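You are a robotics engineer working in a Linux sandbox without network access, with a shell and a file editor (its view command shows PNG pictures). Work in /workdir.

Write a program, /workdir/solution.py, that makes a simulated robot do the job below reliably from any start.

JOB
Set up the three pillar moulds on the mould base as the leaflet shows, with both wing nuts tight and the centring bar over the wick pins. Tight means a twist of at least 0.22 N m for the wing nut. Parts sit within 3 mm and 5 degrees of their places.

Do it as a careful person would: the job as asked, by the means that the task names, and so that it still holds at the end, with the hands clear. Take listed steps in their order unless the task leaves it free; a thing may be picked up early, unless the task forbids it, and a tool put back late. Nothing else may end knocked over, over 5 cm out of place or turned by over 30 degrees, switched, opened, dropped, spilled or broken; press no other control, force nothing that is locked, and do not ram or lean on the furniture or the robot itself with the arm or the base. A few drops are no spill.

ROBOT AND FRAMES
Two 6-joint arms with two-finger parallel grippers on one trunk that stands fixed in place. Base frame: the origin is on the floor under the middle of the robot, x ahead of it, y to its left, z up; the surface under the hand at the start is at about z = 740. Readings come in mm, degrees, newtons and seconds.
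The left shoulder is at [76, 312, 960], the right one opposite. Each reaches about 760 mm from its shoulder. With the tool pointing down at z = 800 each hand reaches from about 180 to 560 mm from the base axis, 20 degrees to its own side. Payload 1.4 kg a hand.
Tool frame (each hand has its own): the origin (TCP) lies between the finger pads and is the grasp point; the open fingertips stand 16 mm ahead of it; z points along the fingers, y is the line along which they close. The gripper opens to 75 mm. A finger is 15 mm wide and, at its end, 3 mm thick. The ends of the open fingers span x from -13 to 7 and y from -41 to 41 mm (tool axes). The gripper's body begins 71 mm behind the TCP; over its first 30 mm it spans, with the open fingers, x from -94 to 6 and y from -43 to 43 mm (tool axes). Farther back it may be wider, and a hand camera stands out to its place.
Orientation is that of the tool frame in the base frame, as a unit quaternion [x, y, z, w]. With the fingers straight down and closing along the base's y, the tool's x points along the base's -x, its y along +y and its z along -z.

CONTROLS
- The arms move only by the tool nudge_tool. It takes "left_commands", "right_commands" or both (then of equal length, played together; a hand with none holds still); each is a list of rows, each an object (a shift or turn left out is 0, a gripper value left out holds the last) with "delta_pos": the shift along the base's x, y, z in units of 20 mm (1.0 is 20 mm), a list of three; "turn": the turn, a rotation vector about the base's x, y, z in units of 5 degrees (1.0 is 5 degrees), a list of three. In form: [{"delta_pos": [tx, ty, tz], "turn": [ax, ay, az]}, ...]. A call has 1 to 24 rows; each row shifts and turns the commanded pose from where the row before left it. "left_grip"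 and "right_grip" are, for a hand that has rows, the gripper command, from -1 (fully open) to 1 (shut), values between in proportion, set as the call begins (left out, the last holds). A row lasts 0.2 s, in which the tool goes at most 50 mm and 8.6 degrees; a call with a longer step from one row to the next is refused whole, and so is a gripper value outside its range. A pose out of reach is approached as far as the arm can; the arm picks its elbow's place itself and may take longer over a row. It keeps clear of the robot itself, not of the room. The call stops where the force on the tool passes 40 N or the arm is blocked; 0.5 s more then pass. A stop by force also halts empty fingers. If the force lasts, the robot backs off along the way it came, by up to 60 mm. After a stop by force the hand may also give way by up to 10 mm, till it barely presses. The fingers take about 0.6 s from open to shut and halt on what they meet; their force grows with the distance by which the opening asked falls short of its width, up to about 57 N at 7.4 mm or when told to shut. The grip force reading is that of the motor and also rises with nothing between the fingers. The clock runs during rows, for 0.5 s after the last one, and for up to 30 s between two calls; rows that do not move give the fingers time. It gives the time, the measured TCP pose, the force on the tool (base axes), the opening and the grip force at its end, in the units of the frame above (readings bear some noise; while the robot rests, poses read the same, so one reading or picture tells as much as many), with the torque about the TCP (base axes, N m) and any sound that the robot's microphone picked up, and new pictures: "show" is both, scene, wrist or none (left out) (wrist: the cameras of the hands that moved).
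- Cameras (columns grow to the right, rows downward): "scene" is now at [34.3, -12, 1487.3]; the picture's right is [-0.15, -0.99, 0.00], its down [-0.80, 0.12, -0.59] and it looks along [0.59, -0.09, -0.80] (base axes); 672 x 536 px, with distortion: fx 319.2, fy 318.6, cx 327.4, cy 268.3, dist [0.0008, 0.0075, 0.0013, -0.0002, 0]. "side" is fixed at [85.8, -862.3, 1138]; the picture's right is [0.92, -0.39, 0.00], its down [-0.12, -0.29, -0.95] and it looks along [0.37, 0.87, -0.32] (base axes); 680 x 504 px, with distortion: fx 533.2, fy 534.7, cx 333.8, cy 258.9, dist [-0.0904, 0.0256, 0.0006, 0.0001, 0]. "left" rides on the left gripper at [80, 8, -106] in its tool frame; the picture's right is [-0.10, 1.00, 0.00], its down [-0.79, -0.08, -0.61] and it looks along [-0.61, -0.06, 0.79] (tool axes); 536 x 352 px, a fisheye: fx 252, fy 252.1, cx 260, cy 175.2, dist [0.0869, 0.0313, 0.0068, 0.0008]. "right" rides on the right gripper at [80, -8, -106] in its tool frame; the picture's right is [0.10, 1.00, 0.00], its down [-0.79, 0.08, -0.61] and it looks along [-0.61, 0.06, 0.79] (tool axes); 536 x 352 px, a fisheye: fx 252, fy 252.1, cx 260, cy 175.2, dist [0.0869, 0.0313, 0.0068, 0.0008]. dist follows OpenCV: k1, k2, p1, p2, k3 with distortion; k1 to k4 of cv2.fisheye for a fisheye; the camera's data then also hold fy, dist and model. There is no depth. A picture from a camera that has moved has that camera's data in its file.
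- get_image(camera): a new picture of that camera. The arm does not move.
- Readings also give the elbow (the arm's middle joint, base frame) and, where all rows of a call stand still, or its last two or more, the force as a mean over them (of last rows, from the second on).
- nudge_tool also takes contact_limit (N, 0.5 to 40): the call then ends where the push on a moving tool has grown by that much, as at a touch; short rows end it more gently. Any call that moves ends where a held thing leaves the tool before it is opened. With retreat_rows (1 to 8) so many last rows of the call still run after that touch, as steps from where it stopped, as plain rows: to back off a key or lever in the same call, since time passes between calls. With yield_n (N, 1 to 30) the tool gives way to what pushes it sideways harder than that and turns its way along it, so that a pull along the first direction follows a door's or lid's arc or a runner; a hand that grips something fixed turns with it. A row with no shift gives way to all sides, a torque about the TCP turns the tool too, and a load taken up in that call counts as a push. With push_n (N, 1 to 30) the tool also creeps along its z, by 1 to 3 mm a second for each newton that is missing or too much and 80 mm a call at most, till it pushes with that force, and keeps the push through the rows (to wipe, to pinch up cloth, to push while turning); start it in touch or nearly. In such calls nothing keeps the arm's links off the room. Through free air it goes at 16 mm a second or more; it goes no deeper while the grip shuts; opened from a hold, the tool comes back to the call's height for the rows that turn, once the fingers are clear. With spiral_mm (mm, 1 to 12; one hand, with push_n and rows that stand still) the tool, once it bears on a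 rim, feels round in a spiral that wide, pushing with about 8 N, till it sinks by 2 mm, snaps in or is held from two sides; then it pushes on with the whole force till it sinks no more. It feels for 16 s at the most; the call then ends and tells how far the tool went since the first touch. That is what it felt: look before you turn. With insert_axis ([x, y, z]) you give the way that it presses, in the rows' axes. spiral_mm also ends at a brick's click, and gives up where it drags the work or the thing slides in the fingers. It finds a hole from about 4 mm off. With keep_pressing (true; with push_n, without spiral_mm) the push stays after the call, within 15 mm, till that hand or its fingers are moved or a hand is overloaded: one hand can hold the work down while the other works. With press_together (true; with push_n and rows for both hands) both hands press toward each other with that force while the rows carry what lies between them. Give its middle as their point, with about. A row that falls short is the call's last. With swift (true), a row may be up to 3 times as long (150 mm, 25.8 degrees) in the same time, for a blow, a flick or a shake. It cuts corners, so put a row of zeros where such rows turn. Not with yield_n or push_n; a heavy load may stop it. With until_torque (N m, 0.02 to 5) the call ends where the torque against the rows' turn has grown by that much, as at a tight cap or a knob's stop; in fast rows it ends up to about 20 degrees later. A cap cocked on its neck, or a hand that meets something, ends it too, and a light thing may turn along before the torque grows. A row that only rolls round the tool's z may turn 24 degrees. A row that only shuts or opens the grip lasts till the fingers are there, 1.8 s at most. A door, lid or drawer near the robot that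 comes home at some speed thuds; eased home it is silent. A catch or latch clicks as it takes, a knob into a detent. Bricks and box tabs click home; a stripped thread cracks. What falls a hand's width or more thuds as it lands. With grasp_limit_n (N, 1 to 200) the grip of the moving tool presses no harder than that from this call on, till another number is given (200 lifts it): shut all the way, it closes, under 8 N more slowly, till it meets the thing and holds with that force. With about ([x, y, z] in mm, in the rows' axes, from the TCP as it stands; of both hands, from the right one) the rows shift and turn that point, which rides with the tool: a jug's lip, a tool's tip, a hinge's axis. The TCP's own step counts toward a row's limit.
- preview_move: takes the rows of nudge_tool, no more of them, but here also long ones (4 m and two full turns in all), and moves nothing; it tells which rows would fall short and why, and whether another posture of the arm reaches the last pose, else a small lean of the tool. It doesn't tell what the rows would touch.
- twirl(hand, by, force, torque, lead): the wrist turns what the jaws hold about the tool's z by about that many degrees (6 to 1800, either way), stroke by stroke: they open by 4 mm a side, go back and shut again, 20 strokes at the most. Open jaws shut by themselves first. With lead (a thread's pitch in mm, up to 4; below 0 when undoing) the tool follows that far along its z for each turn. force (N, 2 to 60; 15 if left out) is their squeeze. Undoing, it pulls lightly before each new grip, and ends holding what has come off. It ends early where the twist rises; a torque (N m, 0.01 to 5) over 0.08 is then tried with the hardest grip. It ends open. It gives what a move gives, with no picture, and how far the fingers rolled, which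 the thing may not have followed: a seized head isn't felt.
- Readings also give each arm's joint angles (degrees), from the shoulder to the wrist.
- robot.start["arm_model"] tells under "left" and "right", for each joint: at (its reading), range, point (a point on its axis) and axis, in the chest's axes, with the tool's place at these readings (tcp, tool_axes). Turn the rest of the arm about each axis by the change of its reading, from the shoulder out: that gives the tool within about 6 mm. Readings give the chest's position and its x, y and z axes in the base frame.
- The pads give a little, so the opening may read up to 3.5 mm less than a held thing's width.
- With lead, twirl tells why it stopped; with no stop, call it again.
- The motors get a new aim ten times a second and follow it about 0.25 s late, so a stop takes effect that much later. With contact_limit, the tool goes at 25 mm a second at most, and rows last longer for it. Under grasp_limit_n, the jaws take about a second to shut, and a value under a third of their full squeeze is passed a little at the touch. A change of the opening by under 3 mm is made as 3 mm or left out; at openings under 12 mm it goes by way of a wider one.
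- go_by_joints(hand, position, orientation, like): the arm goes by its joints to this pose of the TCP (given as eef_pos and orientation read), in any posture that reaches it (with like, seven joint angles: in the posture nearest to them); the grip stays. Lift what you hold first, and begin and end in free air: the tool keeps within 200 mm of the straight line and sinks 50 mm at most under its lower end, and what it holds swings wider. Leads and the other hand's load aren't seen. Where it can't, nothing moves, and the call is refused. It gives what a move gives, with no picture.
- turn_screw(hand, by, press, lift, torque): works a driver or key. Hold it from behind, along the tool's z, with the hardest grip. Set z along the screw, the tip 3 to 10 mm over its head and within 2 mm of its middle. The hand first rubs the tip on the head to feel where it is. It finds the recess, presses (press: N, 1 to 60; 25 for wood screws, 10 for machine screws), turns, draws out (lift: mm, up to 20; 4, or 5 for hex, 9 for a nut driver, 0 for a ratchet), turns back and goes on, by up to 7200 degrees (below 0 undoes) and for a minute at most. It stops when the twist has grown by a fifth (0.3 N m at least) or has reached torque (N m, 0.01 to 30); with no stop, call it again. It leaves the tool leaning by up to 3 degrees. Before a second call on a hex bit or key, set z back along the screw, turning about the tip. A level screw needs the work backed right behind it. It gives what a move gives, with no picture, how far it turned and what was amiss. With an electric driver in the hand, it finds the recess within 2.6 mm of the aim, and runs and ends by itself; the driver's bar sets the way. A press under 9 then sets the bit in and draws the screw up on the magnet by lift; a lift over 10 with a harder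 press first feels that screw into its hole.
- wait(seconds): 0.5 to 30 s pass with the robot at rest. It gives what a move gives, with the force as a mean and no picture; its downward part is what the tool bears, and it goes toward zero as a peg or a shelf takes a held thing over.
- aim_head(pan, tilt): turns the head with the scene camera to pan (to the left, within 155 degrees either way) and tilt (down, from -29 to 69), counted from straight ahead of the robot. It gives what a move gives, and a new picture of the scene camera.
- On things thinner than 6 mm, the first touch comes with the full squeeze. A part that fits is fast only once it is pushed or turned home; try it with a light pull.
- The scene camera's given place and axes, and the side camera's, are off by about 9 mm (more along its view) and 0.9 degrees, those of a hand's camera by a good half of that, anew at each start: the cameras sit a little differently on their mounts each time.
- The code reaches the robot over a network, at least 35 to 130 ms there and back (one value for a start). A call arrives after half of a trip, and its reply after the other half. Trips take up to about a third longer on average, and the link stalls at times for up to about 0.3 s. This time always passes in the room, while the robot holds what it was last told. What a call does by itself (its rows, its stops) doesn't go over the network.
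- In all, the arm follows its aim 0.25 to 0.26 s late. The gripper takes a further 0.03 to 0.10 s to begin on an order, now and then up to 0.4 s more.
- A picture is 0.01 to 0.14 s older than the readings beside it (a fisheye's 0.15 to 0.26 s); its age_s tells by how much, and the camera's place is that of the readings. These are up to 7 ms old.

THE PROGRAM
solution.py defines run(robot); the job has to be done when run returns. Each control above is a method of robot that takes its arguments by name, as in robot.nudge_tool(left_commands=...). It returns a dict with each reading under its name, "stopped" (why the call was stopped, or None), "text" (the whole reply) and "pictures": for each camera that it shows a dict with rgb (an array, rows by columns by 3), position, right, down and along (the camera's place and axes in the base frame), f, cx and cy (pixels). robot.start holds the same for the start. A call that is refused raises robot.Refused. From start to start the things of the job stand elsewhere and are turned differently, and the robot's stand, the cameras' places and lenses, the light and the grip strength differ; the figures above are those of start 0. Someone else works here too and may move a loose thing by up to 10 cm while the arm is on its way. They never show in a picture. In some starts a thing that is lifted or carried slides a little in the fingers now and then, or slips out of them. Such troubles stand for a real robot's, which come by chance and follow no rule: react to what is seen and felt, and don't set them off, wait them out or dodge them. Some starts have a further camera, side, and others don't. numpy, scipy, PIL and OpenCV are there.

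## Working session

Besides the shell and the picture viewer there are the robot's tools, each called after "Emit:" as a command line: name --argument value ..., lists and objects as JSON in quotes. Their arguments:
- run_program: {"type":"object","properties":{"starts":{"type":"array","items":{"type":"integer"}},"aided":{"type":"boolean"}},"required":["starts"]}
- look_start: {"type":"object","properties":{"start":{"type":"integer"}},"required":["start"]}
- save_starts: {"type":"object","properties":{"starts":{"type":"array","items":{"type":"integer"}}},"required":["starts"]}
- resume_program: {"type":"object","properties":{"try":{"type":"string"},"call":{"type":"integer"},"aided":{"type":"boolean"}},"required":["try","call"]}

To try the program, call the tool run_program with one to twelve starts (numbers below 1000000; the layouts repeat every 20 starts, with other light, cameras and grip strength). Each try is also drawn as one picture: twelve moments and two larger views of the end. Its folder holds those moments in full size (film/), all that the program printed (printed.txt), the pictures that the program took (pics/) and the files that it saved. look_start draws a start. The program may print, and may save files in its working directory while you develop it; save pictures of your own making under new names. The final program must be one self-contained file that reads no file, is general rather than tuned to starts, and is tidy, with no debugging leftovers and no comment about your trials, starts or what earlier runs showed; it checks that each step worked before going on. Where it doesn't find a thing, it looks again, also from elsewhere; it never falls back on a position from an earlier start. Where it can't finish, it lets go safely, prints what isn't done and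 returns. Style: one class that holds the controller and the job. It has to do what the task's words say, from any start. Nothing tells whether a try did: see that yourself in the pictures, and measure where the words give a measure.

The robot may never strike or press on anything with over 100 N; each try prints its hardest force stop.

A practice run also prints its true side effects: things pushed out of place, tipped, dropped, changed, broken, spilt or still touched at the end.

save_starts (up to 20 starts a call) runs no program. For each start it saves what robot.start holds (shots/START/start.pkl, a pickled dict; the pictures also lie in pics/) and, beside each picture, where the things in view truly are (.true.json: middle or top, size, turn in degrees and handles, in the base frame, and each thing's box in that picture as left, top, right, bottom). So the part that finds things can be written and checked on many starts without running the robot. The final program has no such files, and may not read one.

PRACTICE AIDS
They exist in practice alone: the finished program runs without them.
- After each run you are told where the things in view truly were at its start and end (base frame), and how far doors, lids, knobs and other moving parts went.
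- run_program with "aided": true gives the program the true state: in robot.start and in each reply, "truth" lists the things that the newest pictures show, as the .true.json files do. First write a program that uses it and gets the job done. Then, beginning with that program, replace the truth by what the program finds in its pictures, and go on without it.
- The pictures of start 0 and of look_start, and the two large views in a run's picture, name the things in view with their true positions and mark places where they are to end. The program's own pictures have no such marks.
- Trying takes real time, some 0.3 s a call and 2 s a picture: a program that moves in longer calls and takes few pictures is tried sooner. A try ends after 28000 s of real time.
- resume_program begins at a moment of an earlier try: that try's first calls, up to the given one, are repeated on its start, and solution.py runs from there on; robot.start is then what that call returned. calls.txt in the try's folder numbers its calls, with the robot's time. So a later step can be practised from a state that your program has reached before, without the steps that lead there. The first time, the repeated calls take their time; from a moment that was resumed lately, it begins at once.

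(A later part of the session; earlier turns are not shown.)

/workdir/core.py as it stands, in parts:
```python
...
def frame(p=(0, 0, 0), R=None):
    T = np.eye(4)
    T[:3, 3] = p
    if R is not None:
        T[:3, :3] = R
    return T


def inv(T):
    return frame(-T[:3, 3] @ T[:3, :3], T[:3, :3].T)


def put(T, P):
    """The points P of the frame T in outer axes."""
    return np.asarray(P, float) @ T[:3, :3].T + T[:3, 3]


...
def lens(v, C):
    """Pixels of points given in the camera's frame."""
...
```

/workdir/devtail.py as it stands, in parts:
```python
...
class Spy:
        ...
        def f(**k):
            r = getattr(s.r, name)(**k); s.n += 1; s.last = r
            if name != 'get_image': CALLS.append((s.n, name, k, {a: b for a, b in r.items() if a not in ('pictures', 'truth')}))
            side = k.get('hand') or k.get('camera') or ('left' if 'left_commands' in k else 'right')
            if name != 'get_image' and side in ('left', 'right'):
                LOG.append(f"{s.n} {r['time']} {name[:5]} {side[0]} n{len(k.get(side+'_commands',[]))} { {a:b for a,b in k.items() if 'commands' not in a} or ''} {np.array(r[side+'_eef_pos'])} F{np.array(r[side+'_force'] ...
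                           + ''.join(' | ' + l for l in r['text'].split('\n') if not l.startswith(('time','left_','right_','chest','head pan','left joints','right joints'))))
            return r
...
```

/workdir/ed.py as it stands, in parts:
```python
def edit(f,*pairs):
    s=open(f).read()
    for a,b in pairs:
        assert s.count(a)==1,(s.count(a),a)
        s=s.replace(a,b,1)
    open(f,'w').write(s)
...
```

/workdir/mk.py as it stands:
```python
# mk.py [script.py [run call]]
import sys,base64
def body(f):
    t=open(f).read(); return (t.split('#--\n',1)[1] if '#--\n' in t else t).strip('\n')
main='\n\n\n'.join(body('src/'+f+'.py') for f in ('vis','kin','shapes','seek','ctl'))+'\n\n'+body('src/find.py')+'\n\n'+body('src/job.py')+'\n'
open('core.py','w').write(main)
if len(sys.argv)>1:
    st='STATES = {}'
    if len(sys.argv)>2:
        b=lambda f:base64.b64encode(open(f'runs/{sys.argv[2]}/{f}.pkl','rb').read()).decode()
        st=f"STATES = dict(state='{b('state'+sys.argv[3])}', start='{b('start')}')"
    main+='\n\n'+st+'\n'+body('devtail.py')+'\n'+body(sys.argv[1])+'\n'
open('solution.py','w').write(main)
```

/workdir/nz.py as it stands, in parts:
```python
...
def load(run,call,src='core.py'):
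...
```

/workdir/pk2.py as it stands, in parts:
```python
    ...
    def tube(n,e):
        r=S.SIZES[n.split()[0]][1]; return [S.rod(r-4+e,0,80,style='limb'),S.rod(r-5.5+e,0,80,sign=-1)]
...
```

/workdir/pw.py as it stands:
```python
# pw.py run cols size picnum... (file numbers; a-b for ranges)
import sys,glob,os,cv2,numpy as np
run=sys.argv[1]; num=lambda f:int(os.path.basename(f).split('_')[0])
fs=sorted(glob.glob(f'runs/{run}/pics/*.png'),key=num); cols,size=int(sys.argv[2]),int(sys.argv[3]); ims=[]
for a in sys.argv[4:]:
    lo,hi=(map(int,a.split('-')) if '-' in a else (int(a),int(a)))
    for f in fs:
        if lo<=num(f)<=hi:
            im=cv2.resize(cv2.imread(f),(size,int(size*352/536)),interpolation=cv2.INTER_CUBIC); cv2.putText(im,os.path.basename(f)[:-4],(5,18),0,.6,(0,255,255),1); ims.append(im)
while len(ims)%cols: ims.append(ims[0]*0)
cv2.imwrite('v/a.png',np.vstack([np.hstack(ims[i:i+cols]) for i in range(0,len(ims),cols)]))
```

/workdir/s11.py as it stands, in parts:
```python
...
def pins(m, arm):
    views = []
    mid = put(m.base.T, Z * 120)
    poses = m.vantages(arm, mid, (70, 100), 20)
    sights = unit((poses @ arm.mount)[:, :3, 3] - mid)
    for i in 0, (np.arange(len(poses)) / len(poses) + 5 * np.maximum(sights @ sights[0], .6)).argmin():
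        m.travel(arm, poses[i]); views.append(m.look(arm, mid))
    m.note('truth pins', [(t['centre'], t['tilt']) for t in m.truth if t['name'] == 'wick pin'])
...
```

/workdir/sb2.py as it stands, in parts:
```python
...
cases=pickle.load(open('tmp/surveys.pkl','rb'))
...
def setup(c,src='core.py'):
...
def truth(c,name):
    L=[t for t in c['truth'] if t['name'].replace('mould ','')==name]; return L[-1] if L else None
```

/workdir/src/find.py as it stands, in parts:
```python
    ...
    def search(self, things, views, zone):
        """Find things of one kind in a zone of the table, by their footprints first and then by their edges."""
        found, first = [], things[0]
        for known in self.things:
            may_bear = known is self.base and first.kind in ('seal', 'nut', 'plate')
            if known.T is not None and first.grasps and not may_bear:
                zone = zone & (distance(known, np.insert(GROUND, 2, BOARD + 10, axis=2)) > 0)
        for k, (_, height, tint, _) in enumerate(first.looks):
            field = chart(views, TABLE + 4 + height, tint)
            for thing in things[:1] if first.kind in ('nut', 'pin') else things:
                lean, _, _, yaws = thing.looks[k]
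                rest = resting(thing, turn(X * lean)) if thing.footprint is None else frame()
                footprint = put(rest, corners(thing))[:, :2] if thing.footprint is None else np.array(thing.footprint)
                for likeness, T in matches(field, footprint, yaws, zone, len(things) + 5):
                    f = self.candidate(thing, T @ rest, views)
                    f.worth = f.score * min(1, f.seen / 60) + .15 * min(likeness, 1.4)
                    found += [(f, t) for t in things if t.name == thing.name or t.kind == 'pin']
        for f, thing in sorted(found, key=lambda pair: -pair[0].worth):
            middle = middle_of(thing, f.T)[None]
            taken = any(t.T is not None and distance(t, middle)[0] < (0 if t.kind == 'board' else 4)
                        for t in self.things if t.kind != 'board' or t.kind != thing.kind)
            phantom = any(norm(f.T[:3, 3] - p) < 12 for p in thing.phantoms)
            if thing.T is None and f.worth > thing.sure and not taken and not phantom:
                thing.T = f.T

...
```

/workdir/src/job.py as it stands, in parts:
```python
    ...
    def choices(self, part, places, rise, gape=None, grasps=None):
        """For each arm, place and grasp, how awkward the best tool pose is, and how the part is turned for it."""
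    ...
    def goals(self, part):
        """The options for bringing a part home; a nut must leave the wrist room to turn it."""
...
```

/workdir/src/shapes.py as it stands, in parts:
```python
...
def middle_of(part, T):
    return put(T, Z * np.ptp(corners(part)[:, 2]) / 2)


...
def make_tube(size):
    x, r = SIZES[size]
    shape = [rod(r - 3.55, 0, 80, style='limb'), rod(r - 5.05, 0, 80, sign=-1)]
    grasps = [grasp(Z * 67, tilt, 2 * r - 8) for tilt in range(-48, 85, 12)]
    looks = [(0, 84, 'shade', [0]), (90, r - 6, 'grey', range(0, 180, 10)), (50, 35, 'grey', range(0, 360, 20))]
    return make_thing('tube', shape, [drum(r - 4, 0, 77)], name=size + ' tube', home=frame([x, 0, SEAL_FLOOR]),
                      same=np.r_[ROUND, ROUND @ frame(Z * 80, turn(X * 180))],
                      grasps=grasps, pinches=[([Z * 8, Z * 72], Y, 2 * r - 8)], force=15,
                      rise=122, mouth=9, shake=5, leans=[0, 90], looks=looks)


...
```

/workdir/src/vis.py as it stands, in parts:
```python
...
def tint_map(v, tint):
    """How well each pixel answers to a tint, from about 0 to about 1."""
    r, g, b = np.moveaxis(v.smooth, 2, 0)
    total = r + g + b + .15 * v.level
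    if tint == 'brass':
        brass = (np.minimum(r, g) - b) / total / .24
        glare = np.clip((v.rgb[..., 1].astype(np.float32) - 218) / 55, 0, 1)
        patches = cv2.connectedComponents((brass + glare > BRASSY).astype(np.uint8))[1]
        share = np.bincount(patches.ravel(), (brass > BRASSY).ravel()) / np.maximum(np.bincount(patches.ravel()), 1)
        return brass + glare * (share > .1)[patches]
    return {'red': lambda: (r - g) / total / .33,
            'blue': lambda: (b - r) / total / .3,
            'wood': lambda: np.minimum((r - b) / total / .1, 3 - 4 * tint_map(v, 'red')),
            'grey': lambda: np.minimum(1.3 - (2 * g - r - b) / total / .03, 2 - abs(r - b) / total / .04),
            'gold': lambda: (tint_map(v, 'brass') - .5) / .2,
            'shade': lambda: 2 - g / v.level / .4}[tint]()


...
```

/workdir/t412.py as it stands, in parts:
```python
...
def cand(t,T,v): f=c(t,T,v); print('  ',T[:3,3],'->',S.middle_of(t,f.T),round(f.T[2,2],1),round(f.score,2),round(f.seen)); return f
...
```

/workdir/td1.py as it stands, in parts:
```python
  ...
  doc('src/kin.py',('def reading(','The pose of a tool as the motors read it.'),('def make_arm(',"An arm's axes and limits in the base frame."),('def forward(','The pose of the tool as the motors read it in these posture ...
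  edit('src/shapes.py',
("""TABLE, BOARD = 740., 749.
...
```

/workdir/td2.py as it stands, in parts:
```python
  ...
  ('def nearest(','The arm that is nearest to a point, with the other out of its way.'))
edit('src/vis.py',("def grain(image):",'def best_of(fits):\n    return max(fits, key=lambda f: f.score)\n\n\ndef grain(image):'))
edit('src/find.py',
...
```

View /workdir/v/a.png

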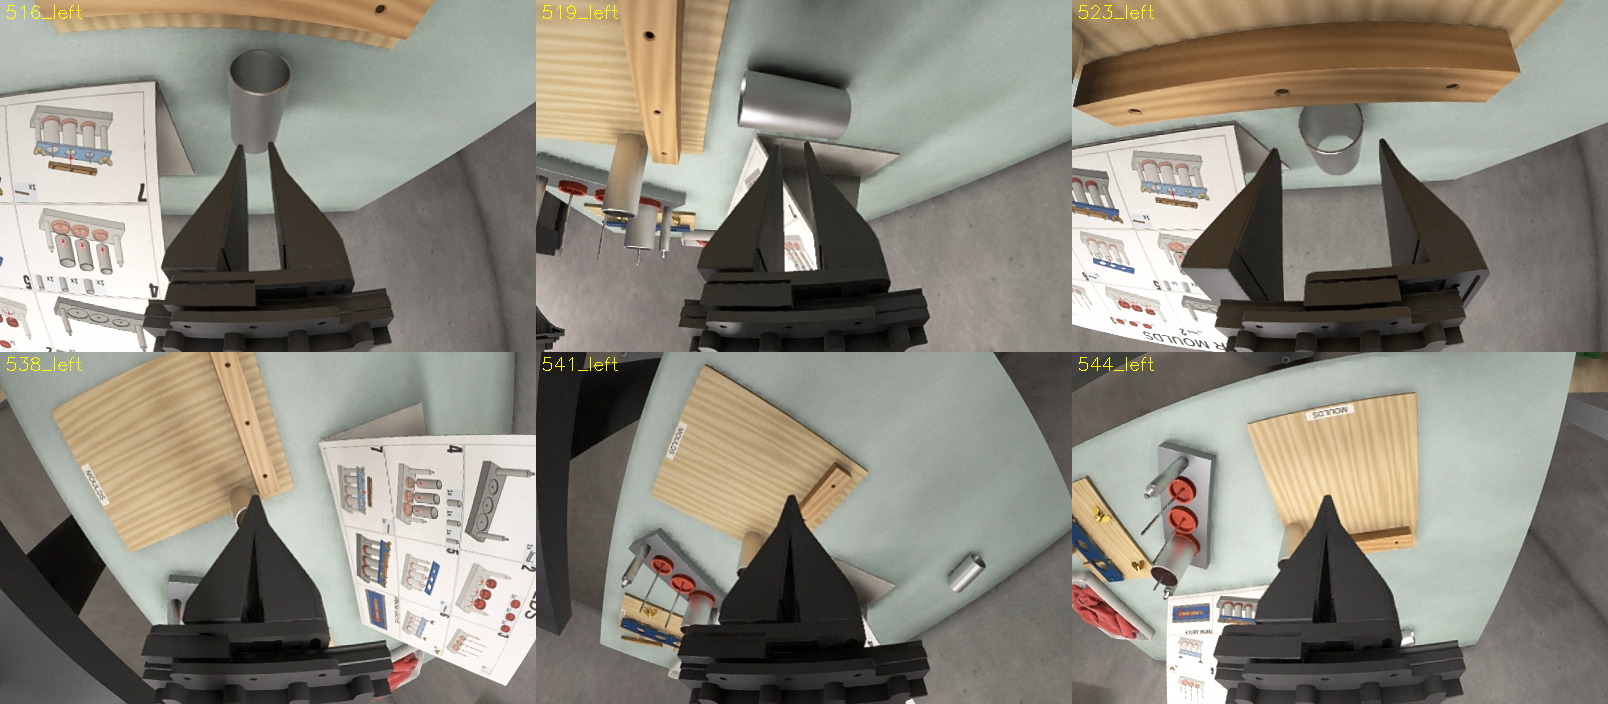

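```bash
cd /workdir && grep -H "slipped\|turned in" runs/0[345]*/printed.txt | sed 's/runs.//;s/.printed.txt//' | sort | uniq -c | awk '{$1=$1};1'; echo; grep -B12 -A1 "SETBACK medium tube it slipped" runs/045_start6/log.txt | grep -v fit# | cut -c1-260; grep -h "" runs/05[03]*/printed.txt | sed 's/^.*: //' | sort | uniq -c | sort -rn | head -20
```

```text
1 032_start3:wing nut: it slipped out of the fingers
1 036_start10:centring bar: it slipped out of the fingers
1 036_start10:medium tube: it slipped out of the fingers
1 036_start3:clamp plate: it slipped out of the fingers
1 036_start3:large tube: it slipped out of the fingers
1 036_start3:medium tube: it slipped out of the fingers
1 036_start5:clamp plate: it slipped out of the fingers
1 040_start16:small seal: it slipped out of the fingers
1 040_start17:wing nut: it slipped out of the fingers
1 040_start6:medium wick pin: it slipped out of the fingers
1 044_start15:small tube: it slipped out of the fingers
1 044_start19:wing nut: it has turned in the fingers
1 044_start19:wing nut: it slipped out of the fingers
1 045_start16:wing nut: it has turned in the fingers
1 045_start16:wing nut: it slipped out of the fingers
1 045_start17:wing nut: it slipped out of the fingers
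1 045_start2:wing nut: it slipped out of the fingers
1 046_start17:wing nut: it slipped out of the fingers
1 047_start209:wing nut: it slipped out of the fingers
1 047_start218:centring bar: it slipped out of the fingers
1 047_start218:medium tube: it slipped out of the fingers
1 050_start307:wing nut: it slipped out of the fingers
1 050_start317:wing nut: it has turned in the fingers
1 053_start414:medium tube: it slipped out of the fingers
1 053_start417:wing nut: it has turned in the fingers

     25 no grasp is in reach
     16 The moulds are set up.
     13 it is not where it was
      9 things are not where they were
      3 the fingers did not close on it
      2 medium tube not in place, small tube not in place, clamp plate not in place, wing nut not in place, wing nut not in place, centring bar not in place, wing nut not tight, wing nut not tight
      2 it slipped out of the fingers
      2 it has turned in the fingers
      1 the wing nut could not be set up
      1 the medium tube is nowhere to be seen
      1 the medium tube could not be set up
      1 the large seal has left its place
      1 something is in the way
      1 large seal not in place, large tube not in place, medium tube not in place, small tube not in place, clamp plate not in place, wing nut not in place, wing nut not in place, centring bar not in place, wing nut not tight, wing nut not tight
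      1 it does not go over the pins
      1 centring bar not in place, wing nut not tight
```

```bash
cd /workdir && for r in 036_start10 036_start3 044_start15 045_start6; do echo "#### $r"; grep -v "fit#" runs/$r/log.txt | grep -B14 -m2 "SETBACK.*tube it slipped" | cut -c1-250; done; grep -v fit# runs/045_start6/log.txt | grep -n "SETBACK" | head -5; sed -n '/PLAN medium tube/,+14p' runs/048_start218/log.txt | grep -v fit# | cut -c1-200 | head -30
```

```text
#### 036_start10
>> INSPECT medium tube ([451.0, 274.0, 761.0], 4, 90) ([466.0, 272.0, 761.0], -177.0, 90)
>> PLAN medium tube left cost 12.3 final True grasp 10 [448.1 313.9 761.5] [ 463.  -156.7  763.5] tilts 18 72 0
668 1178.9 nudge l n1 {'left_grip': -0.52, 'grasp_limit_n': 200} [441.5 239.3 830.4] F[ 1.7 -1.3 -1.3] o57.0 
669 1184.2 nudge l n23  [465.  230.4 807. ] F[-2.1  0.9 -0.5] o57.0 
670 1185.3 wait r n0 {'seconds': 0.5} [ 116.1 -394.2  996.7] F[0.2 0.  0.1] o60.5 
672 1187.2 nudge l n5  [464.2 233.6 783.3] F[ 2.2 -1.4 -0.9] o57.0 
673 1188.6 nudge l n4  [464.5 239.9 769.4] F[-0.5 -0.7  1.5] o57.0 
674 1189.9 nudge l n3  [463.9 244.4 761. ] F[0.5 0.2 0.3] o57.0 
675 1191.1 nudge l n3  [462.9 244.7 761. ] F[ 0.4 -0.5  0.8] o57.0 
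676 1192.3 nudge l n3  [463.6 243.2 762.3] F[-0.8 -0.3  0. ] o57.0 
677 1194.4 nudge l n1 {'left_grip': 1.0, 'grasp_limit_n': 15} [463.9 242.6 763.1] F[-0.8 -0.5 -0.1] o41.0 
678 1196.8 nudge l n8  [461.9 243.8 789.4] F[-1.1 -0.4 -0.4] o41.0 
679 1199.2 nudge l n24  [433.6 248.8 972.1] F[-2.6  1.2 -0.5] o21.6 stopped in row 6 (left hand): the held thing left the tool; the commanded pose is now the measured one | stopped in row 6 (left hand): the held thing left the tool; the commanded pos
>> SEAT medium tube False None ([466.0, 272.0, 761.0], -177.0, 90)
>> SETBACK medium tube it slipped out of the fingers call 679
#### 036_start3
>> INSPECT large tube ([582.0, 129.0, 789.0], -18, 0) ([570.0, 123.0, 789.0], 7.0, 0)
>> PLAN large tube left cost 3.2 final True grasp 7 [582.2 128.8 749.1] [ 445.1 -142.2  763.2] tilts 36 36 0
424 740.5 nudge l n1 {'left_grip': -0.7333333333333334, 'grasp_limit_n': 200} [555.5 159.7 860.3] F[-3.2  0.2 -0.5] o64.4 
425 744.0 nudge l n14  [542.1 125.7 860.3] F[ 2.  -0.4  0.8] o64.4 
426 745.1 wait r n0 {'seconds': 0.5} [ 115.8 -399.2  990.6] F[ 0.  -0.1 -1. ] o15.1 
428 747.3 nudge l n6  [551.3 119.9 838.3] F[-1.2  0.8  0.2] o64.4 
429 748.7 nudge l n4  [561.5 118.2 828.3] F[-2.1  0.6  0.5] o64.4 
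430 750.2 nudge l n4  [567.  121.6 821. ] F[-1.8  0.2 -0.7] o64.4 
431 751.4 nudge l n3  [567.8 120.3 822. ] F[ 0.8 -0.4  0.6] o64.4 
432 752.8 nudge l n3  [564.1 121.1 818.1] F[ 1.2 -0.1  0. ] o64.4 
433 754.7 nudge l n1 {'left_grip': 1.0, 'grasp_limit_n': 15} [564.4 122.3 817.9] F[-3.8  2.2  0.4] o49.7 
434 757.0 nudge l n8  [562.7 122.6 843.2] F[-0.5 -0.6 -1.1] o49.7 
435 759.9 nudge l n14  [539.6  22.8 932.2] F[-4.   3.2 -1.7] o22.0 stopped in row 6 (left hand): the held thing left the tool; the commanded pose is now the measured one | heard: thud | stopped in row 6 (left hand): the held thing left the tool; the 
>> SEAT large tube False None ([570.0, 123.0, 789.0], 7.0, 0)
>> SETBACK large tube it slipped out of the fingers call 435
--
557 981.4 nudge l n15  [540.8 304.1 826.7] F[-1.6 -0.9  0.5] o59.8 
558 982.5 wait r n0 {'seconds': 0.5} [ 118.6 -398.5  988.4] F[0.7 0.1 0.1] o15.1 
>> INSPECT medium tube ([562.0, 277.0, 761.0], -1, 90) ([553.0, 270.0, 761.0], -3.0, 90)
>> PLAN medium tube left cost 14.0 final False grasp 0 [561.2 236.9 761.4] [450.6  26.4 749. ] tilts 42 48 0
560 985.7 nudge l n1 {'left_grip': -0.52, 'grasp_limit_n': 200} [541.  304.  826.9] F[-1.1 -1.3  0.4] o56.9 
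561 987.5 nudge l n6  [554.6 330.4 793.5] F[-3.3 -1.  -0.5] o56.9 
562 988.6 wait r n0 {'seconds': 0.5} [ 118.4 -398.6  988.5] F[-0.3 -0.4  0.3] o15.1 
564 990.5 nudge l n5  [551.9 318.6 777. ] F[-5.2 -1.2 -0.3] o56.9 
565 992.0 nudge l n4  [553.1 307.7 767.5] F[ 2.7  1.2 -0.6] o56.9 
566 993.4 nudge l n4  [553.4 302.8 761.7] F[ 1.8  0.5 -0.7] o56.9 
567 994.7 nudge l n3  [552.1 301.5 762.4] F[ 2.5  2.3 -0.1] o56.9 
568 996.5 nudge l n1 {'left_grip': 1.0, 'grasp_limit_n': 15} [551.7 300.5 763.7] F[-0.8  0.5  0. ] o41.0 
569 998.7 nudge l n8  [550.3 300.4 790.3] F[-0.1  0.3 -0.9] o41.0 
570 1004.3 nudge l n24  [466.6 114.6 922.4] F[ 2.  -2.2 -0.8] o12.2 stopped in row 18 (left hand): the held thing left the tool; the commanded pose is now the measured one | stopped in row 18 (left hand): the held thing left the tool; the commanded p
>> SETBACK medium tube it slipped out of the fingers call 570
#### 044_start15
>> PLAN small tube left cost 23.6 final False grasp 11 [592.8 370.  757. ] [400.8 104.8 766. ] tilts 6 6 90
615 1015.2 nudge l n1 {'left_grip': -0.30666666666666664, 'grasp_limit_n': 200} [564.5 322.9 831.3] F[-1.8 -0.5  0.6] o49.5 
616 1020.7 nudge l n24  [580.8 305.9 807.2] F[ 4.7 -1.3  0. ] o49.5 
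617 1022.3 nudge l n5  [588.5 294.6 804.3] F[ 0.1  0.2 -1.1] o49.5 
618 1023.4 wait r n0 {'seconds': 0.5} [ 115.4 -398.6  990.6] F[0.2 0.1 0.3] o60.5 
620 1025.1 nudge l n5  [589.3 297.9 782.2] F[ 1.4 -0.5  0.3] o49.5 
621 1026.5 nudge l n4  [589.5 300.5 766.2] F[ 3.5 -0.4 -0.8] o49.5 
622 1027.7 nudge l n3  [590.3 302.6 759.1] F[0.9 0.  0.6] o49.5 
623 1028.9 nudge l n3  [590.1 302.  759.9] F[-4.3  0.4 -0.5] o49.5 
624 1030.9 nudge l n1 {'left_grip': 1.0, 'grasp_limit_n': 15} [590.4 301.8 760.7] F[-0.7 -0.2 -0.2] o33.0 
625 1033.1 nudge l n8  [588.4 302.3 785.1] F[-0.9  0.3 -1.5] o33.0 
626 1034.8 nudge l n24  [584.9 301.9 871.2] F[-3.   0.5  0.3] o15.2 stopped in row 4 (left hand): the held thing left the tool; the commanded pose is now the measured one | stopped in row 4 (left hand): the held thing left the tool; the commanded pos
627 1035.9 wait r n0 {'seconds': 0.5} [ 115.4 -398.6  990.6] F[ 0.  -0.3  0.1] o60.5 
628 1037.0 wait r n0 {'seconds': 0.5} [ 115.4 -398.6  990.6] F[ 0.8 -0.6 -0.3] o60.5 
>> SETBACK small tube it slipped out of the fingers call 628
#### 045_start6
561:>> SETBACK medium tube it does not sit in its place call 540
568:>> SETBACK medium tube things are not where they were call 547
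>> PLAN medium tube left cost 10.5 final True grasp 9 [422.6 466.9 760.8] [416.1 -59.7 763.1] tilts 30 60 0
488 793.9 nudge l n1 {'left_grip': -0.52, 'grasp_limit_n': 200} [401.9 442.3 833.4] F[-0.1 -0.1 -0.7] o57.2 
489 796.9 nudge l n12  [430.  377.8 807.2] F[ 0.5 -0.1  1.5] o57.2 
490 797.9 wait r n0 {'seconds': 0.5} [ 116.1 -397.8  992.1] F[ 0.1 -1.3  0. ] o75.0 
```

```bash
cd /workdir && cp -r src src_old14 && python - <<'E'
from ed import edit
edit('src/vis.py',("""            'gold': lambda""","""            'metal': lambda: np.maximum(1.5 * tint_map(v, 'grey'),
                                        np.minimum(3.6 - 4 * g / v.level, 4 - abs(r - b) / total / .03)),
            'gold': lambda"""))
edit('src/shapes.py',("(90, r - 6, 'grey', range(0, 180, 10)), (50, 35, 'grey', range(0, 360, 20))]","(90, r - 6, 'metal', range(0, 180, 10)), (50, 35, 'grey', range(0, 360, 20))]"))
edit('src/find.py',("zone, len(things) + 5):","zone, len(things) + 5 + 8 * (tint == 'metal')):"))
E
python mk.py && cat > sb4.py <<'E'
from sb2 import *
import time
part=int(sys.argv[1]); seen=set(); k=0
for c in cases[::-1]:
    if c['run'][:3]<'044' or ('True' in c['what']) or (c['run'],c.get('pics')) in seen: continue
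    seen.add((c['run'],c.get('pics'))); k+=1
    if k%2!=part: continue
    S,m,vs=setup(c); t0=time.time()
    zone=np.min([S.norm(S.GROUND-b.T[:2,3],axis=2) for b in m.boards],0)<350
    for kind in 'plate','seal','nut':
        lost=[p for p in m.parts if p.kind==kind and p.T is None]
        if lost and kind=='plate': m.search(lost,vs,zone)
    lost=[t for t in m.tubes if not t.seated and not('pics' in c and t.name[0]=='l')]
    if not lost: continue
    for t in lost: t.T=None
    C=[]; cand=m.candidate
    def cc(t,T,v): f=cand(t,T,v); C.append((t,f)); return f
    m.candidate=cc; m.search(lost,vs,zone); out=[]
    cs=[np.array(truth(c,t.name)['centre']) for t in m.tubes if truth(c,t.name)]
    for t in lost:
        tr=truth(c,t.name)
        if not tr: continue
        d=lambda f,p=tr['centre']:np.linalg.norm(S.middle_of(t,f.T)-p)
        good=max([(f.worth,f.score) for u,f in C if u is t and d(f)<25],default=(0,0))
        bad=max([(f.worth,f.score) for u,f in C if u is t and min(d(f,p) for p in cs)>60],default=(0,0))
        ok='none' if t.T is None else 'ok' if d(t)<25 else 'WRONG'
        out.append(f"{t.name[:3]} t{tr['tilt']} {ok} {good[0]:.2f}/{good[1]:.2f} vs {bad[0]:.2f}/{bad[1]:.2f}")
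    print(c.get('pics',c['run']),c['mark'],' | '.join(out),f'{time.time()-t0:.0f}s',flush=True)
E
(OMP_NUM_THREADS=1 python sb4.py 0 > o1.txt 2>&1 &) ; (OMP_NUM_THREADS=1 python sb4.py 1 > o2.txt 2>&1 &) ; grep -v fit# runs/046_start103/log.txt | grep "PLAN.*pin\|found.*tube\|found.*pin" | cut -c1-200; cat runs/053_start403/printed.txt; cat src/kin.py
```

```text
>>   found large wick pin ([618.0, 184.0, 814.0], 4, 0) ([607.0, 179.0, 814.0], -86.0, 1)
>>   found medium wick pin ([623.0, 115.0, 814.0], 4, 0) ([612.0, 109.0, 814.0], -86.0, 1)
>>   found small wick pin ([628.0, 45.0, 814.0], 4, 0) ([616.0, 40.0, 814.0], -86.0, 1)
>>   found large tube ([582.0, 127.0, 789.0], -1, 0) ([571.0, 123.0, 789.0], 7.0, 0)
>>   found medium tube ([564.0, 275.0, 760.0], -2, 90) ([553.0, 270.0, 761.0], -3.0, 90)
>>   found small tube ([493.0, 84.0, 788.0], 0, 1) ([481.0, 79.0, 789.0], -6.0, 0)
>> PLAN large wick pin left cost 11.3 final True grasp 10 [618.4 185.6 750.7] [ 444.5 -142.9  745.6] tilts 37 36 0
>> PLAN medium wick pin left cost 14.6 final True grasp 14 [623.6 114.1 751.1] [ 495.7 -174.1  745.6] tilts 45 46 0
>> PLAN small wick pin right cost 13.0 final True grasp 15 [629.6  44.7 750.7] [ 547.  -205.2  745.6] tilts 57 56 0
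Cannot go on: the large seal has left its place
Not done: large seal not in place, large tube not in place, medium tube not in place, small tube not in place, clamp plate not in place, wing nut not in place, wing nut not in place, centring bar not in place, wing nut not tight, wing nut not tight
from vis import *
#--
# The arms

JOINTS = [0, 1, 3, 4, 5, 6]  # the six of the seven readings that move
STIFFNESS = np.radians([80, 80, 80, 10, 10, 10]) * 1000  # N mm a degree
SAG = np.array([0, .03, .03, .3, .75, .5])  # degrees a N m
FOLDED = [-28, 123, 82, 90]  # the four middle joints of a parked arm


def reading(reply, side):
    """The pose of a tool as the motors read it."""
    return frame(reply[side + '_eef_pos'], Rotation.from_quat(reply[side + '_orientation']).as_matrix())


def make_arm(start, side):
    """An arm's axes and limits in the base frame."""
    model = start['arm_model'][side]
    chest = frame(start['chest position'], np.array(start['chest axes']).T)
    arm = Bag(side=side, at=np.array(model['at'])[JOINTS], limits=np.array(model['range'])[JOINTS],
              points=put(chest, model['point'])[JOINTS], axes=unit(model['axis'])[JOINTS] @ chest[:3, :3].T,
              home=chest @ frame(model['tcp'], Rotation.from_matrix(np.array(model['tool_axes']).T).as_matrix()))
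    arm.wrist = arm.points[5] + arm.axes[5] * ((arm.points[4] - arm.points[5]) @ arm.axes[5])
    arm.parked = np.array([0 if side == 'left' else -60, *FOLDED, 0.])
    return arm


def links(arm, q):
    """How far each of the six links has moved from its place in the arm's model; q may be an array of postures."""
    q = np.asarray(q, float)
    out = np.zeros((6,) + q.shape[:-1] + (4, 4))
    out[..., 3, 3] = 1
    for i, (point, axis) in enumerate(zip(arm.points, arm.axes)):
        R = spin(axis, q[..., i] - arm.at[i])
        out[i, ..., :3, :3], out[i, ..., :3, 3] = R, point - R @ point
        if i:
            out[i] = out[i - 1] @ out[i]
    return out


def forward(arm, q):
    """The pose of the tool as the motors read it in these postures."""
    return links(arm, q)[5] @ arm.home


def inverse(arm, T):
    """The elbow-up joint angles for one or many tool poses; the elbow is straight where the arm is too short."""
    up, pitch, _, _, swing, roll = arm.axes
    foot, shoulder, elbow, forearm = arm.points[:4]

    def apply(R, v):
        return (R @ v[..., None])[..., 0]
    G = T @ inv(arm.home)
    wrist = G[..., :3, :3] @ arm.wrist + G[..., :3, 3] - foot
    outward = np.cross(up, pitch) * np.sign(np.cross(up, pitch) @ (arm.wrist - foot))
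    q1 = angle(up, outward, wrist)
    R = spin(up, -q1) @ G[..., :3, :3]
    lean = angle(pitch, roll, R @ roll)
    R = spin(pitch, -lean) @ R
    q5 = angle(swing, roll, R @ roll)
    q6 = angle(roll, swing, spin(swing, -q5) @ R @ swing)
    span = apply(spin(up, -q1), wrist) + foot - spin(pitch, lean) @ (arm.wrist - forearm) - shoulder
    upper, lower = elbow - shoulder, forearm - elbow
    a, b = norm(upper), norm(lower)
    cos = ((span * span).sum(-1) - a * a - b * b) / (2 * a * b)
    bend = angle(pitch, upper, lower)
    q3 = np.sign(bend) * np.degrees(np.arccos(np.clip(cos, -1, 1))) - bend
    q2 = angle(pitch, upper + spin(pitch, q3) @ lower, span)
    middle = arm.limits.mean(1)
    return middle + wrap(arm.at + np.stack([q1, q2, q3, lean - q2 - q3, q5, q6], -1) - middle)


def gravity(arm, q):
    """The torque (N m) of the arm's own weight at each joint."""
    L = links(arm, q)
    p = arm.points
    masses = [(1, .6, (p[1] + p[2]) / 2), (1, .7, p[2]), (2, .5, (p[2] + p[3]) / 2), (2, .4, p[3]), (3, .4, p[4]),
              (4, .4, p[5]), (5, .7, put(arm.home, [-35, 0, -85]))]
    torque = np.zeros(np.shape(q))
    for i in range(1, 6):
        lever = sum(kg * (L[k] @ [*at, 1] - L[i] @ [*p[i], 1]) for k, kg, at in masses if k >= i)[..., :3]
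        torque[..., i] = (cross(lever, -.0098 * Z) * (L[i][..., :3, :3] @ arm.axes[i])).sum(-1)
    return torque


def strain(arm, q, point, force):
    """How far the joints' aims must lie beyond the joints for the arm to push on a point with a force."""
    L = links(arm, q)
    levers = point - np.einsum('nij,nj->ni', L[:, :3], np.c_[arm.points, np.ones(6)])
    return (np.cross(levers, force) * np.einsum('nij,nj->ni', L[:, :3, :3], arm.axes)).sum(1) / STIFFNESS


def set_errors(arm, errors):
    """Take on the errors of the camera's mount, the joints' zeros, their sag and the arm's foot."""
    mount, arm.offset, sag, foot = errors
    arm.mount = arm.given @ frame(mount[:3], turn(mount[3:]))
    arm.sag = SAG + sag
    arm.foot = arm.stand = frame(arm.points[0] + foot[:3], turn(foot[3:] - .9 * Y)) @ frame(-arm.points[0])


def carried(arm, q, play=0):
    """Where the tool truly is at these joint readings."""
    return arm.foot @ forward(arm, q + play + arm.offset + arm.sag * gravity(arm, q))


def joints(arm, T):
    """The joint readings at which the tool truly is at these poses."""
    q = inverse(arm, inv(arm.foot) @ T)
    return q - arm.offset - arm.sag * gravity(arm, q)


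def between(A, B, step=30., degrees=6.):
    """Poses on the straight way from A to B, without A."""
    d = gap(B, A)
    n = int(max(norm(d[:3]) / step, norm(d[3:]) / degrees)) + 1
    return np.array([moved(A, d * (i + 1) / n) for i in range(n)])


def pointing(azimuth, tilt=0., roll=0.):
    """Tool axes that point down, leaning toward the azimuth by tilt and rolled about the tool's own z."""
    return spin(Z, azimuth) @ spin(Y, 180 - np.asarray(tilt, float)) @ spin(Z, roll)


def room(arm, q):
    """How many degrees the postures keep from the joints' limits, from a stretched elbow and from the other arm."""
    limits = arm.limits + [[0, 0], [0, 0], [26, -18], [0, 0], [15, -15], [0, 0]]
    apart = norm(forward(arm, q)[..., None, :2, 3] - arm.neighbour, axis=-1)
    return np.concatenate([q - limits[:, 0], limits[:, 1] - q, (apart - 200) / 4], -1).min(-1)


@lru_cache
def hand_balls(opening):
    """Balls (x, y, z, radius) in the tool frame that fill the hand, the more amply the farther from its tips."""
    balls = []
    for z in (14.5, 11, 7, 2, -4, -11, -19, -28, -38, -48):
        r = np.interp(z, [-48, -36, -11, 16], [12.5, 9, 3.8, 1.4])
        back = np.interp(z, [-45, -38, -24, 0, 16], [-97, -70, -42, -21, -7.6])
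        for x in np.linspace(back + r, 6.5 - r, int((6.5 - back) / max(1.8 * r, 4)) + 1):
            balls += [(x, side * (opening / 2 + r), z, r) for side in (-1, 1)]
    balls += [(x, y, -60, 15) for x in (-82, -58, -33, -8) for y in (-32, -11, 11, 32)]
    balls += [(x, y, -84, 15) for x in (-82, -45, -8) for y in (-30, 0, 30)]
    balls += [(-44, 0, z, 32) for z in (-110, -140, -170)] + [(85, 0, -117, 26), (50, 0, -120, 14), (15, 0, -120, 16)]
    balls = np.array(balls, float)
    balls[:, 3] += .03 * (14.5 - balls[:, 2])
    return balls


def distance(thing, P):
    """Signed distance of points from a thing's blocks (middle, half sizes, whether round about z)."""
    Q = (P - thing.T[:3, 3]) @ (thing.T[:3, :3] @ thing.slope)
    least = np.full(Q.shape[:-1], 1e3)
    for block in thing.blocks:
        d = abs(Q - block[:3])
        if block[6]:
            d[..., 0], d[..., 1] = np.hypot(d[..., 0], d[..., 1]), -1e3
        d -= block[3:6]
        least = np.minimum(least, norm(np.maximum(d, 0), axis=-1) + np.minimum(d.max(-1), 0))
    return least
```

```bash
cd /workdir && grep -H "PLAN.*pin" runs/04[4-9]_*/log.txt runs/051_*/log.txt | sed 's/runs.//;s/.log.txt:>> PLAN//' | awk '{print $7,$1,$2,$5,"g"$11,$(NF-2),$(NF-1)}' | sort -rn | head -24; python pw.py 053_start403 4 400 345-420; ls runs/053_start403/pics/*.png | sed 's/.*\///' | sort -n | awk -F_ '$1>300' | tr '\n' ' '; cat o1.txt o2.txt
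```

```text
14.6 046_start103 medium left g14 45 46
13.0 046_start103 small right g15 57 56
12.4 045_start6 small left g12 47 46
12.4 045_start14 large right g10 37 36
12.3 051_start306 small left g12 47 46
12.3 051_start306 medium left g11 34 36
12.3 046_start6 small left g12 47 46
12.3 046_start6 medium left g11 35 36
12.2 048_start214 large left g10 36 36
12.1 045_start6 medium left g11 34 36
11.5 046_start110 large right g12 47 46
11.4 046_start112 large left g12 46 46
11.3 046_start112 medium left g12 45 46
11.3 046_start103 large left g10 37 36
11.1 046_start111 small left g9 37 36
11.1 044_start15 large right g12 47 46
11.1 044_start11 small left g9 37 36
10.8 046_start2 medium left g8 25 26
10.8 045_start2 medium left g8 27 26
9.8 045_start8 medium left g9 35 36
9.8 045_start1 small left g6 27 26
9.8 044_start0 small left g9 35 36
9.7 046_start112 small left g9 37 36
9.7 046_start110 medium left g9 35 36
304_right.png 308_left.png 311_left.png 316_left.png 325_left.png 332_left.png 339_left.png 355_left.png 359_left.png 362_left.png 367_left.png 373_left.png 383_left.png 390_left.png 397_left.png 413_left.png 419_left.png 438_left.png 444_left.png 463_left.png 469_left.png 488_left.png 496_left.png 505_left.png 515_left.png 526_left.png 534_left.png 538_left.png 544_left.png 547_left.png 553_right.png 564_right.png 571_right.png 577_right.png 595_right.png 601_right.png 617_right.png 621_right.png 627_left.png 630_left.png 634_left.png 648_left.png 654_left.png 660_left.png 051_start317 98 lar t90 ok 0.86/0.69 vs 0.66/0.52 | med t0 ok 0.80/0.59 vs 0.72/0.55 | sma t0 ok 0.76/0.55 vs 0.65/0.52 17s
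051_start307 100 lar t0 ok 0.71/0.50 vs 0.47/0.33 | med t90 ok 0.72/0.53 vs 0.51/0.37 | sma t90 ok 0.76/0.59 vs 0.72/0.59 17s
048_start218 99 lar t0 ok 0.87/0.66 vs 0.57/0.44 | med t90 ok 0.92/0.73 vs 0.65/0.49 | sma t0 ok 0.85/0.64 vs 0.63/0.47 17s
053_start412 505 med t90 ok 0.87/0.71 vs 0.53/0.40 | sma t0 ok 0.75/0.54 vs 0.55/0.41 8s
051_start313 100 lar t0 ok 0.84/0.63 vs 0.65/0.52 | med t0 ok 0.84/0.63 vs 0.69/0.52 | sma t90 ok 0.86/0.69 vs 0.67/0.48 17s
051_start306 228 lar t0 ok 0.85/0.64 vs 0.64/0.50 | med t0 ok 0.90/0.69 vs 0.71/0.54 | sma t0 ok 0.86/0.65 vs 0.73/0.53 12s
048_start214 98 lar t0 ok 0.85/0.64 vs 0.60/0.48 | med t90 ok 0.91/0.72 vs 0.65/0.50 | sma t0 ok 0.86/0.65 vs 0.72/0.59 18s
```

View /workdir/v/a.png

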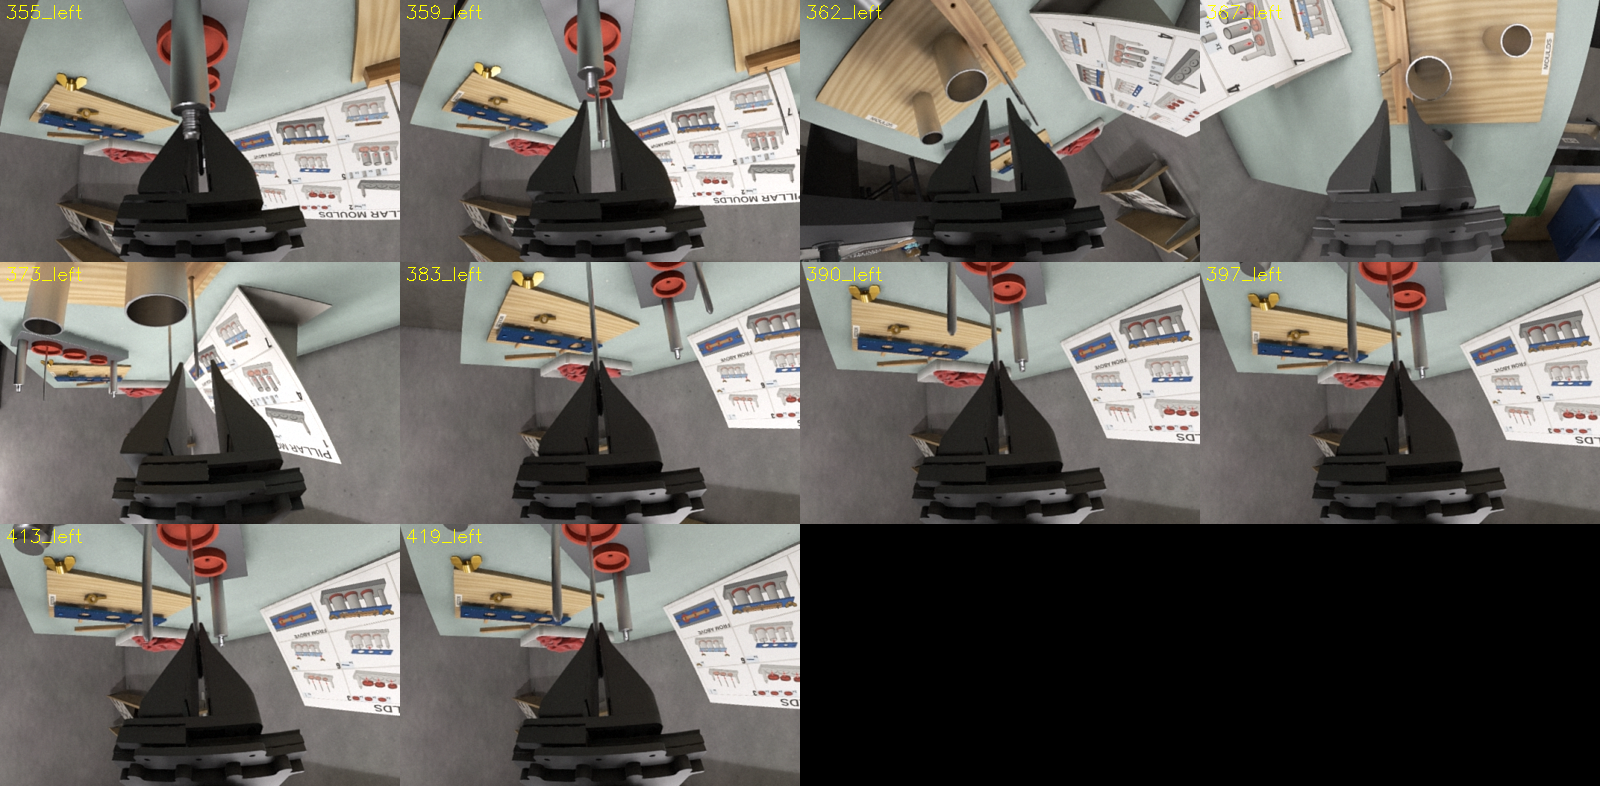

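```bash
cd /workdir && grep MARK runs/046_start103/log.txt | head -8; cat > pp.py <<'E'
from nz import *
marks=[int(l.split('call ')[1].split()[0]) for l in open('runs/046_start103/log.txt') if l.startswith('== MARK')]
S,m=load('046_start103',marks[4]); pin=m.pins[1]; tube=m.tubes[0]; T0=tube.T; P0=pin.T
print(pin.T[:3,3],tube.T[:3,3])
def desc(g):
    z=S.put(g.T,g.pad)[2]; return f'z{z:.0f}/t{np.degrees(np.arccos(-g.T[2,2])):.0f}'
def show(label):
    st=m.choices(pin,[pin.T],30)[0]; go=m.goals(pin)[0]; tot=st+go
    idx=np.argsort(tot.ravel())[:5]; print(label,' '.join(f"{'LR'[i]}{desc(pin.grasps[k])}={st[i,j,k]:.1f}+{go[i,j,k]:.1f}" for i,j,k in zip(*np.unravel_index(idx,tot.shape)) if np.isfinite(tot[i,j,k])))
for d in (0,0,0),(2,0,0),(4,0,0),(0,-3,0),(0,-6,0),(3,-3,0),(0,0,2),(2,-2,2),(-3,3,0),(6,-6,2):
    tube.T=S.frame(d)@T0; show(str(d))
tube.T=None; show('no tube')
tube.T=S.frame((3,-3,0))@T0; m.pins[2].T=None; show('no small pin')
E
python pp.py; cat o1.txt o2.txt
```

```text
== MARK calibrated call 98 t 184.4
== MARK large seal call 179 t 339.5
== MARK medium seal call 229 t 416.5
== MARK small seal call 275 t 487.1
== MARK large wick pin call 329 t 570.1
== MARK medium wick pin call 383 t 650.9
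== MARK small wick pin call 441 t 740.1
== MARK large tube call 490 t 813.3
[623.  114.7 750.6] [582.  126.9 749.4]
(0, 0, 0) Lz100/t46=6.9+8.1 Lz100/t56=8.5+10.0 Lz100/t66=10.6+9.5 Lz85/t46=11.9+8.2 Rz100/t66=11.8+9.4
(2, 0, 0) Lz100/t46=7.0+8.1 Lz100/t56=8.7+10.0 Lz100/t66=10.8+9.5 Lz85/t46=12.7+8.2 Rz100/t66=11.8+9.4
(4, 0, 0) Lz100/t46=7.6+8.1 Lz100/t56=8.8+10.0 Lz100/t66=10.9+9.5 Rz100/t66=11.8+9.4 Lz85/t46=13.3+8.2
(0, -3, 0) Lz100/t46=6.9+8.1 Lz100/t56=8.4+10.0 Lz85/t46=11.8+8.2 Lz100/t66=10.6+9.5 Rz100/t66=11.8+9.4
(0, -6, 0) Lz100/t46=7.0+8.1 Lz100/t56=8.5+10.0 Lz100/t66=10.7+9.5 Lz85/t46=11.9+8.2 Rz100/t66=11.7+9.4
(3, -3, 0) Lz100/t46=7.0+8.1 Lz100/t56=8.7+10.0 Lz100/t66=10.9+9.5 Rz100/t66=11.8+9.4 Lz85/t46=12.9+8.2
(0, 0, 2) Lz100/t46=7.3+8.1 Lz100/t56=9.4+10.0 Lz85/t46=12.7+8.2 Lz100/t66=11.5+9.5 Rz100/t66=12.7+9.4
(2, -2, 2) Lz100/t46=7.3+8.1 Lz100/t56=9.6+10.0 Lz100/t66=11.8+9.5 Lz85/t46=13.2+8.2 Rz100/t66=12.7+9.4
(-3, 3, 0) Lz100/t46=6.9+8.1 Lz100/t56=8.2+10.0 Lz85/t46=10.8+8.2 Lz100/t66=9.8+9.5 Rz100/t66=11.4+9.4
(6, -6, 2) Lz100/t46=7.6+8.1 Lz100/t56=9.8+10.0 Lz100/t66=11.9+9.5 Rz100/t66=12.7+9.4 Lz85/t46=14.3+8.2
no tube Lz85/t46=5.8+8.2 Lz70/t56=5.8+8.3 Lz100/t46=6.4+8.1 Lz70/t66=6.9+8.1 Lz85/t56=6.7+8.4
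no small pin Lz100/t46=7.0+8.1 Lz100/t56=8.7+10.0 Lz100/t66=10.9+9.5 Rz100/t66=11.8+9.4 Lz85/t46=12.9+8.2
051_start317 98 lar t90 ok 0.86/0.69 vs 0.66/0.52 | med t0 ok 0.80/0.59 vs 0.72/0.55 | sma t0 ok 0.76/0.55 vs 0.65/0.52 17s
051_start307 100 lar t0 ok 0.71/0.50 vs 0.47/0.33 | med t90 ok 0.72/0.53 vs 0.51/0.37 | sma t90 ok 0.76/0.59 vs 0.72/0.59 17s
048_start218 99 lar t0 ok 0.87/0.66 vs 0.57/0.44 | med t90 ok 0.92/0.73 vs 0.65/0.49 | sma t0 ok 0.85/0.64 vs 0.63/0.47 17s
046_start6 98 lar t0 ok 0.83/0.62 vs 0.63/0.49 | med t0 ok 0.83/0.62 vs 0.67/0.52 | sma t0 ok 0.79/0.58 vs 0.62/0.48 18s
046_start17 227 lar t90 ok 0.87/0.70 vs 0.62/0.49 | med t0 ok 0.82/0.61 vs 0.74/0.57 | sma t0 ok 0.77/0.56 vs 0.78/0.57 13s
053_start412 505 med t90 ok 0.87/0.71 vs 0.53/0.40 | sma t0 ok 0.75/0.54 vs 0.55/0.41 8s
051_start313 100 lar t0 ok 0.84/0.63 vs 0.65/0.52 | med t0 ok 0.84/0.63 vs 0.69/0.52 | sma t90 ok 0.86/0.69 vs 0.67/0.48 17s
051_start306 228 lar t0 ok 0.85/0.64 vs 0.64/0.50 | med t0 ok 0.90/0.69 vs 0.71/0.54 | sma t0 ok 0.86/0.65 vs 0.73/0.53 12s
048_start214 98 lar t0 ok 0.85/0.64 vs 0.60/0.48 | med t90 ok 0.91/0.72 vs 0.65/0.50 | sma t0 ok 0.86/0.65 vs 0.72/0.59 18s
046_start2 99 lar t0 ok 0.86/0.65 vs 0.79/0.63 | med t0 ok 0.82/0.61 vs 0.82/0.65 | sma t0 ok 0.78/0.57 vs 0.66/0.48 17s
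046_start16 99 lar t90 ok 0.81/0.67 vs 0.64/0.50 | med t0 ok 0.81/0.60 vs 0.64/0.47 | sma t90 ok 0.67/0.46 vs 0.75/0.55 19s
```

```bash
cd /workdir && cat >> pp.py <<'E'
import json
arm=m.left
for g in pin.grasps[:26]:
    print(desc(g),S.lens(arm.view,S.put(S.inv(arm.mount)@S.inv(g.T),[[0,0,0],[0,0,-22],[0,0,-40]])).round()[:,1],end=' | ')
print()
for n in '373_left','383_left','390_left','413_left':
    p=json.load(open(f'runs/053_start403/pics/{n}.json')); T=S.frame(p['position'],np.array([p['right'],p['down'],p['along']]).T)@S.inv(arm.given)
    print(n,T[:3,3],T[:3,2].round(2)*100,np.degrees(np.arccos(-T[2,2])))
SN={s['n']:s for s in pickle.load(open('runs/046_start103/snaps.pkl','rb'))}
for n,s in SN.items():
    if 329<n<383: T=s['read']; print(n,s['side'],T[:3,3],T[:3,2].round(2)*100,np.degrees(np.arccos(-T[2,2])))
E
sed -i 's/^for d in (0,0,0).*/for d in ():/' pp.py; python pp.py
```

```text
[623.  114.7 750.6] [582.  126.9 749.4]
no tube Lz85/t46=5.8+8.2 Lz70/t56=5.8+8.3 Lz100/t46=6.4+8.1 Lz70/t66=6.9+8.1 Lz85/t56=6.7+8.4
no small pin Lz100/t46=7.0+8.1 Lz100/t56=8.7+10.0 Lz100/t66=10.9+9.5 Rz100/t66=11.8+9.4 Lz85/t46=12.9+8.2
z70/t6 [112.  99.  90.] | z85/t6 [103.  91.  83.] | z100/t6 [95. 84. 77.] | z70/t16 [99. 82. 70.] | z85/t16 [87. 72. 62.] | z100/t16 [77. 63. 54.] | z70/t26 [85. 65. 50.] | z85/t26 [71. 53. 40.] | z100/t26 [58. 42. 30.] | z70/t36 [73. 48. 31.] | z85/t36 [56. 33. 17.] | z100/t36 [40. 20.  5.] | z70/t46 [62. 32. 11.] | z85/t46 [41. 14. -6.] | z100/t46 [ 23.  -3. -21.] | z70/t56 [52. 17. -9.] | z85/t56 [ 28.  -5. -29.] | z100/t56 [  5. -25. -48.] | z70/t66 [ 45.   4. -28.] | z85/t66 [ 17. -23. -54.] | z100/t66 [-11. -49. -78.] | z120/t0 [96. 89. 83.] | z120/t15 [65. 54. 46.] | z120/t30 [34. 18.  7.] | z120/t45 [  2. -20. -36.] | z120/t60 [-31.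 -61. -84.] | 
373_left [594.9 136.4 886.6] [ 41. -58. -70.] 45.36800748178613
383_left [ 413.  -222.4  905.7] [ 51. -54. -68.] 47.52815219734385
390_left [ 483.3 -181.   889.7] [ 50. -53. -68.] 47.14761310503635
413_left [ 484.5 -182.4  871.1] [ 51. -54. -67.] 47.817592295815956
334 left [590.5 162.4 910.7] [ 19. -46. -87.] 30.065048080753908
338 left [566.9  77.2 906.1] [ 43.  27. -86.] 30.581176363274757
342 left [589.7 130.7 882.2] [ 42. -57. -70.] 45.322737059290866
352 left [ 410.4 -221.6  913.6] [ 50. -54. -67.] 47.63281823534124
359 left [ 480.3 -177.8  888. ] [ 51. -53. -68.] 47.06564157003973
365 left [ 483.5 -175.1  874.4] [ 51. -53. -68.] 47.23330648277557
378 left [ 479.9 -180.1  851.5] [ 50. -54. -67.] 47.75292973041166
382 left [ 457.8 -156.6  884.9] [ 51. -54. -67.] 48.01081747072256
```

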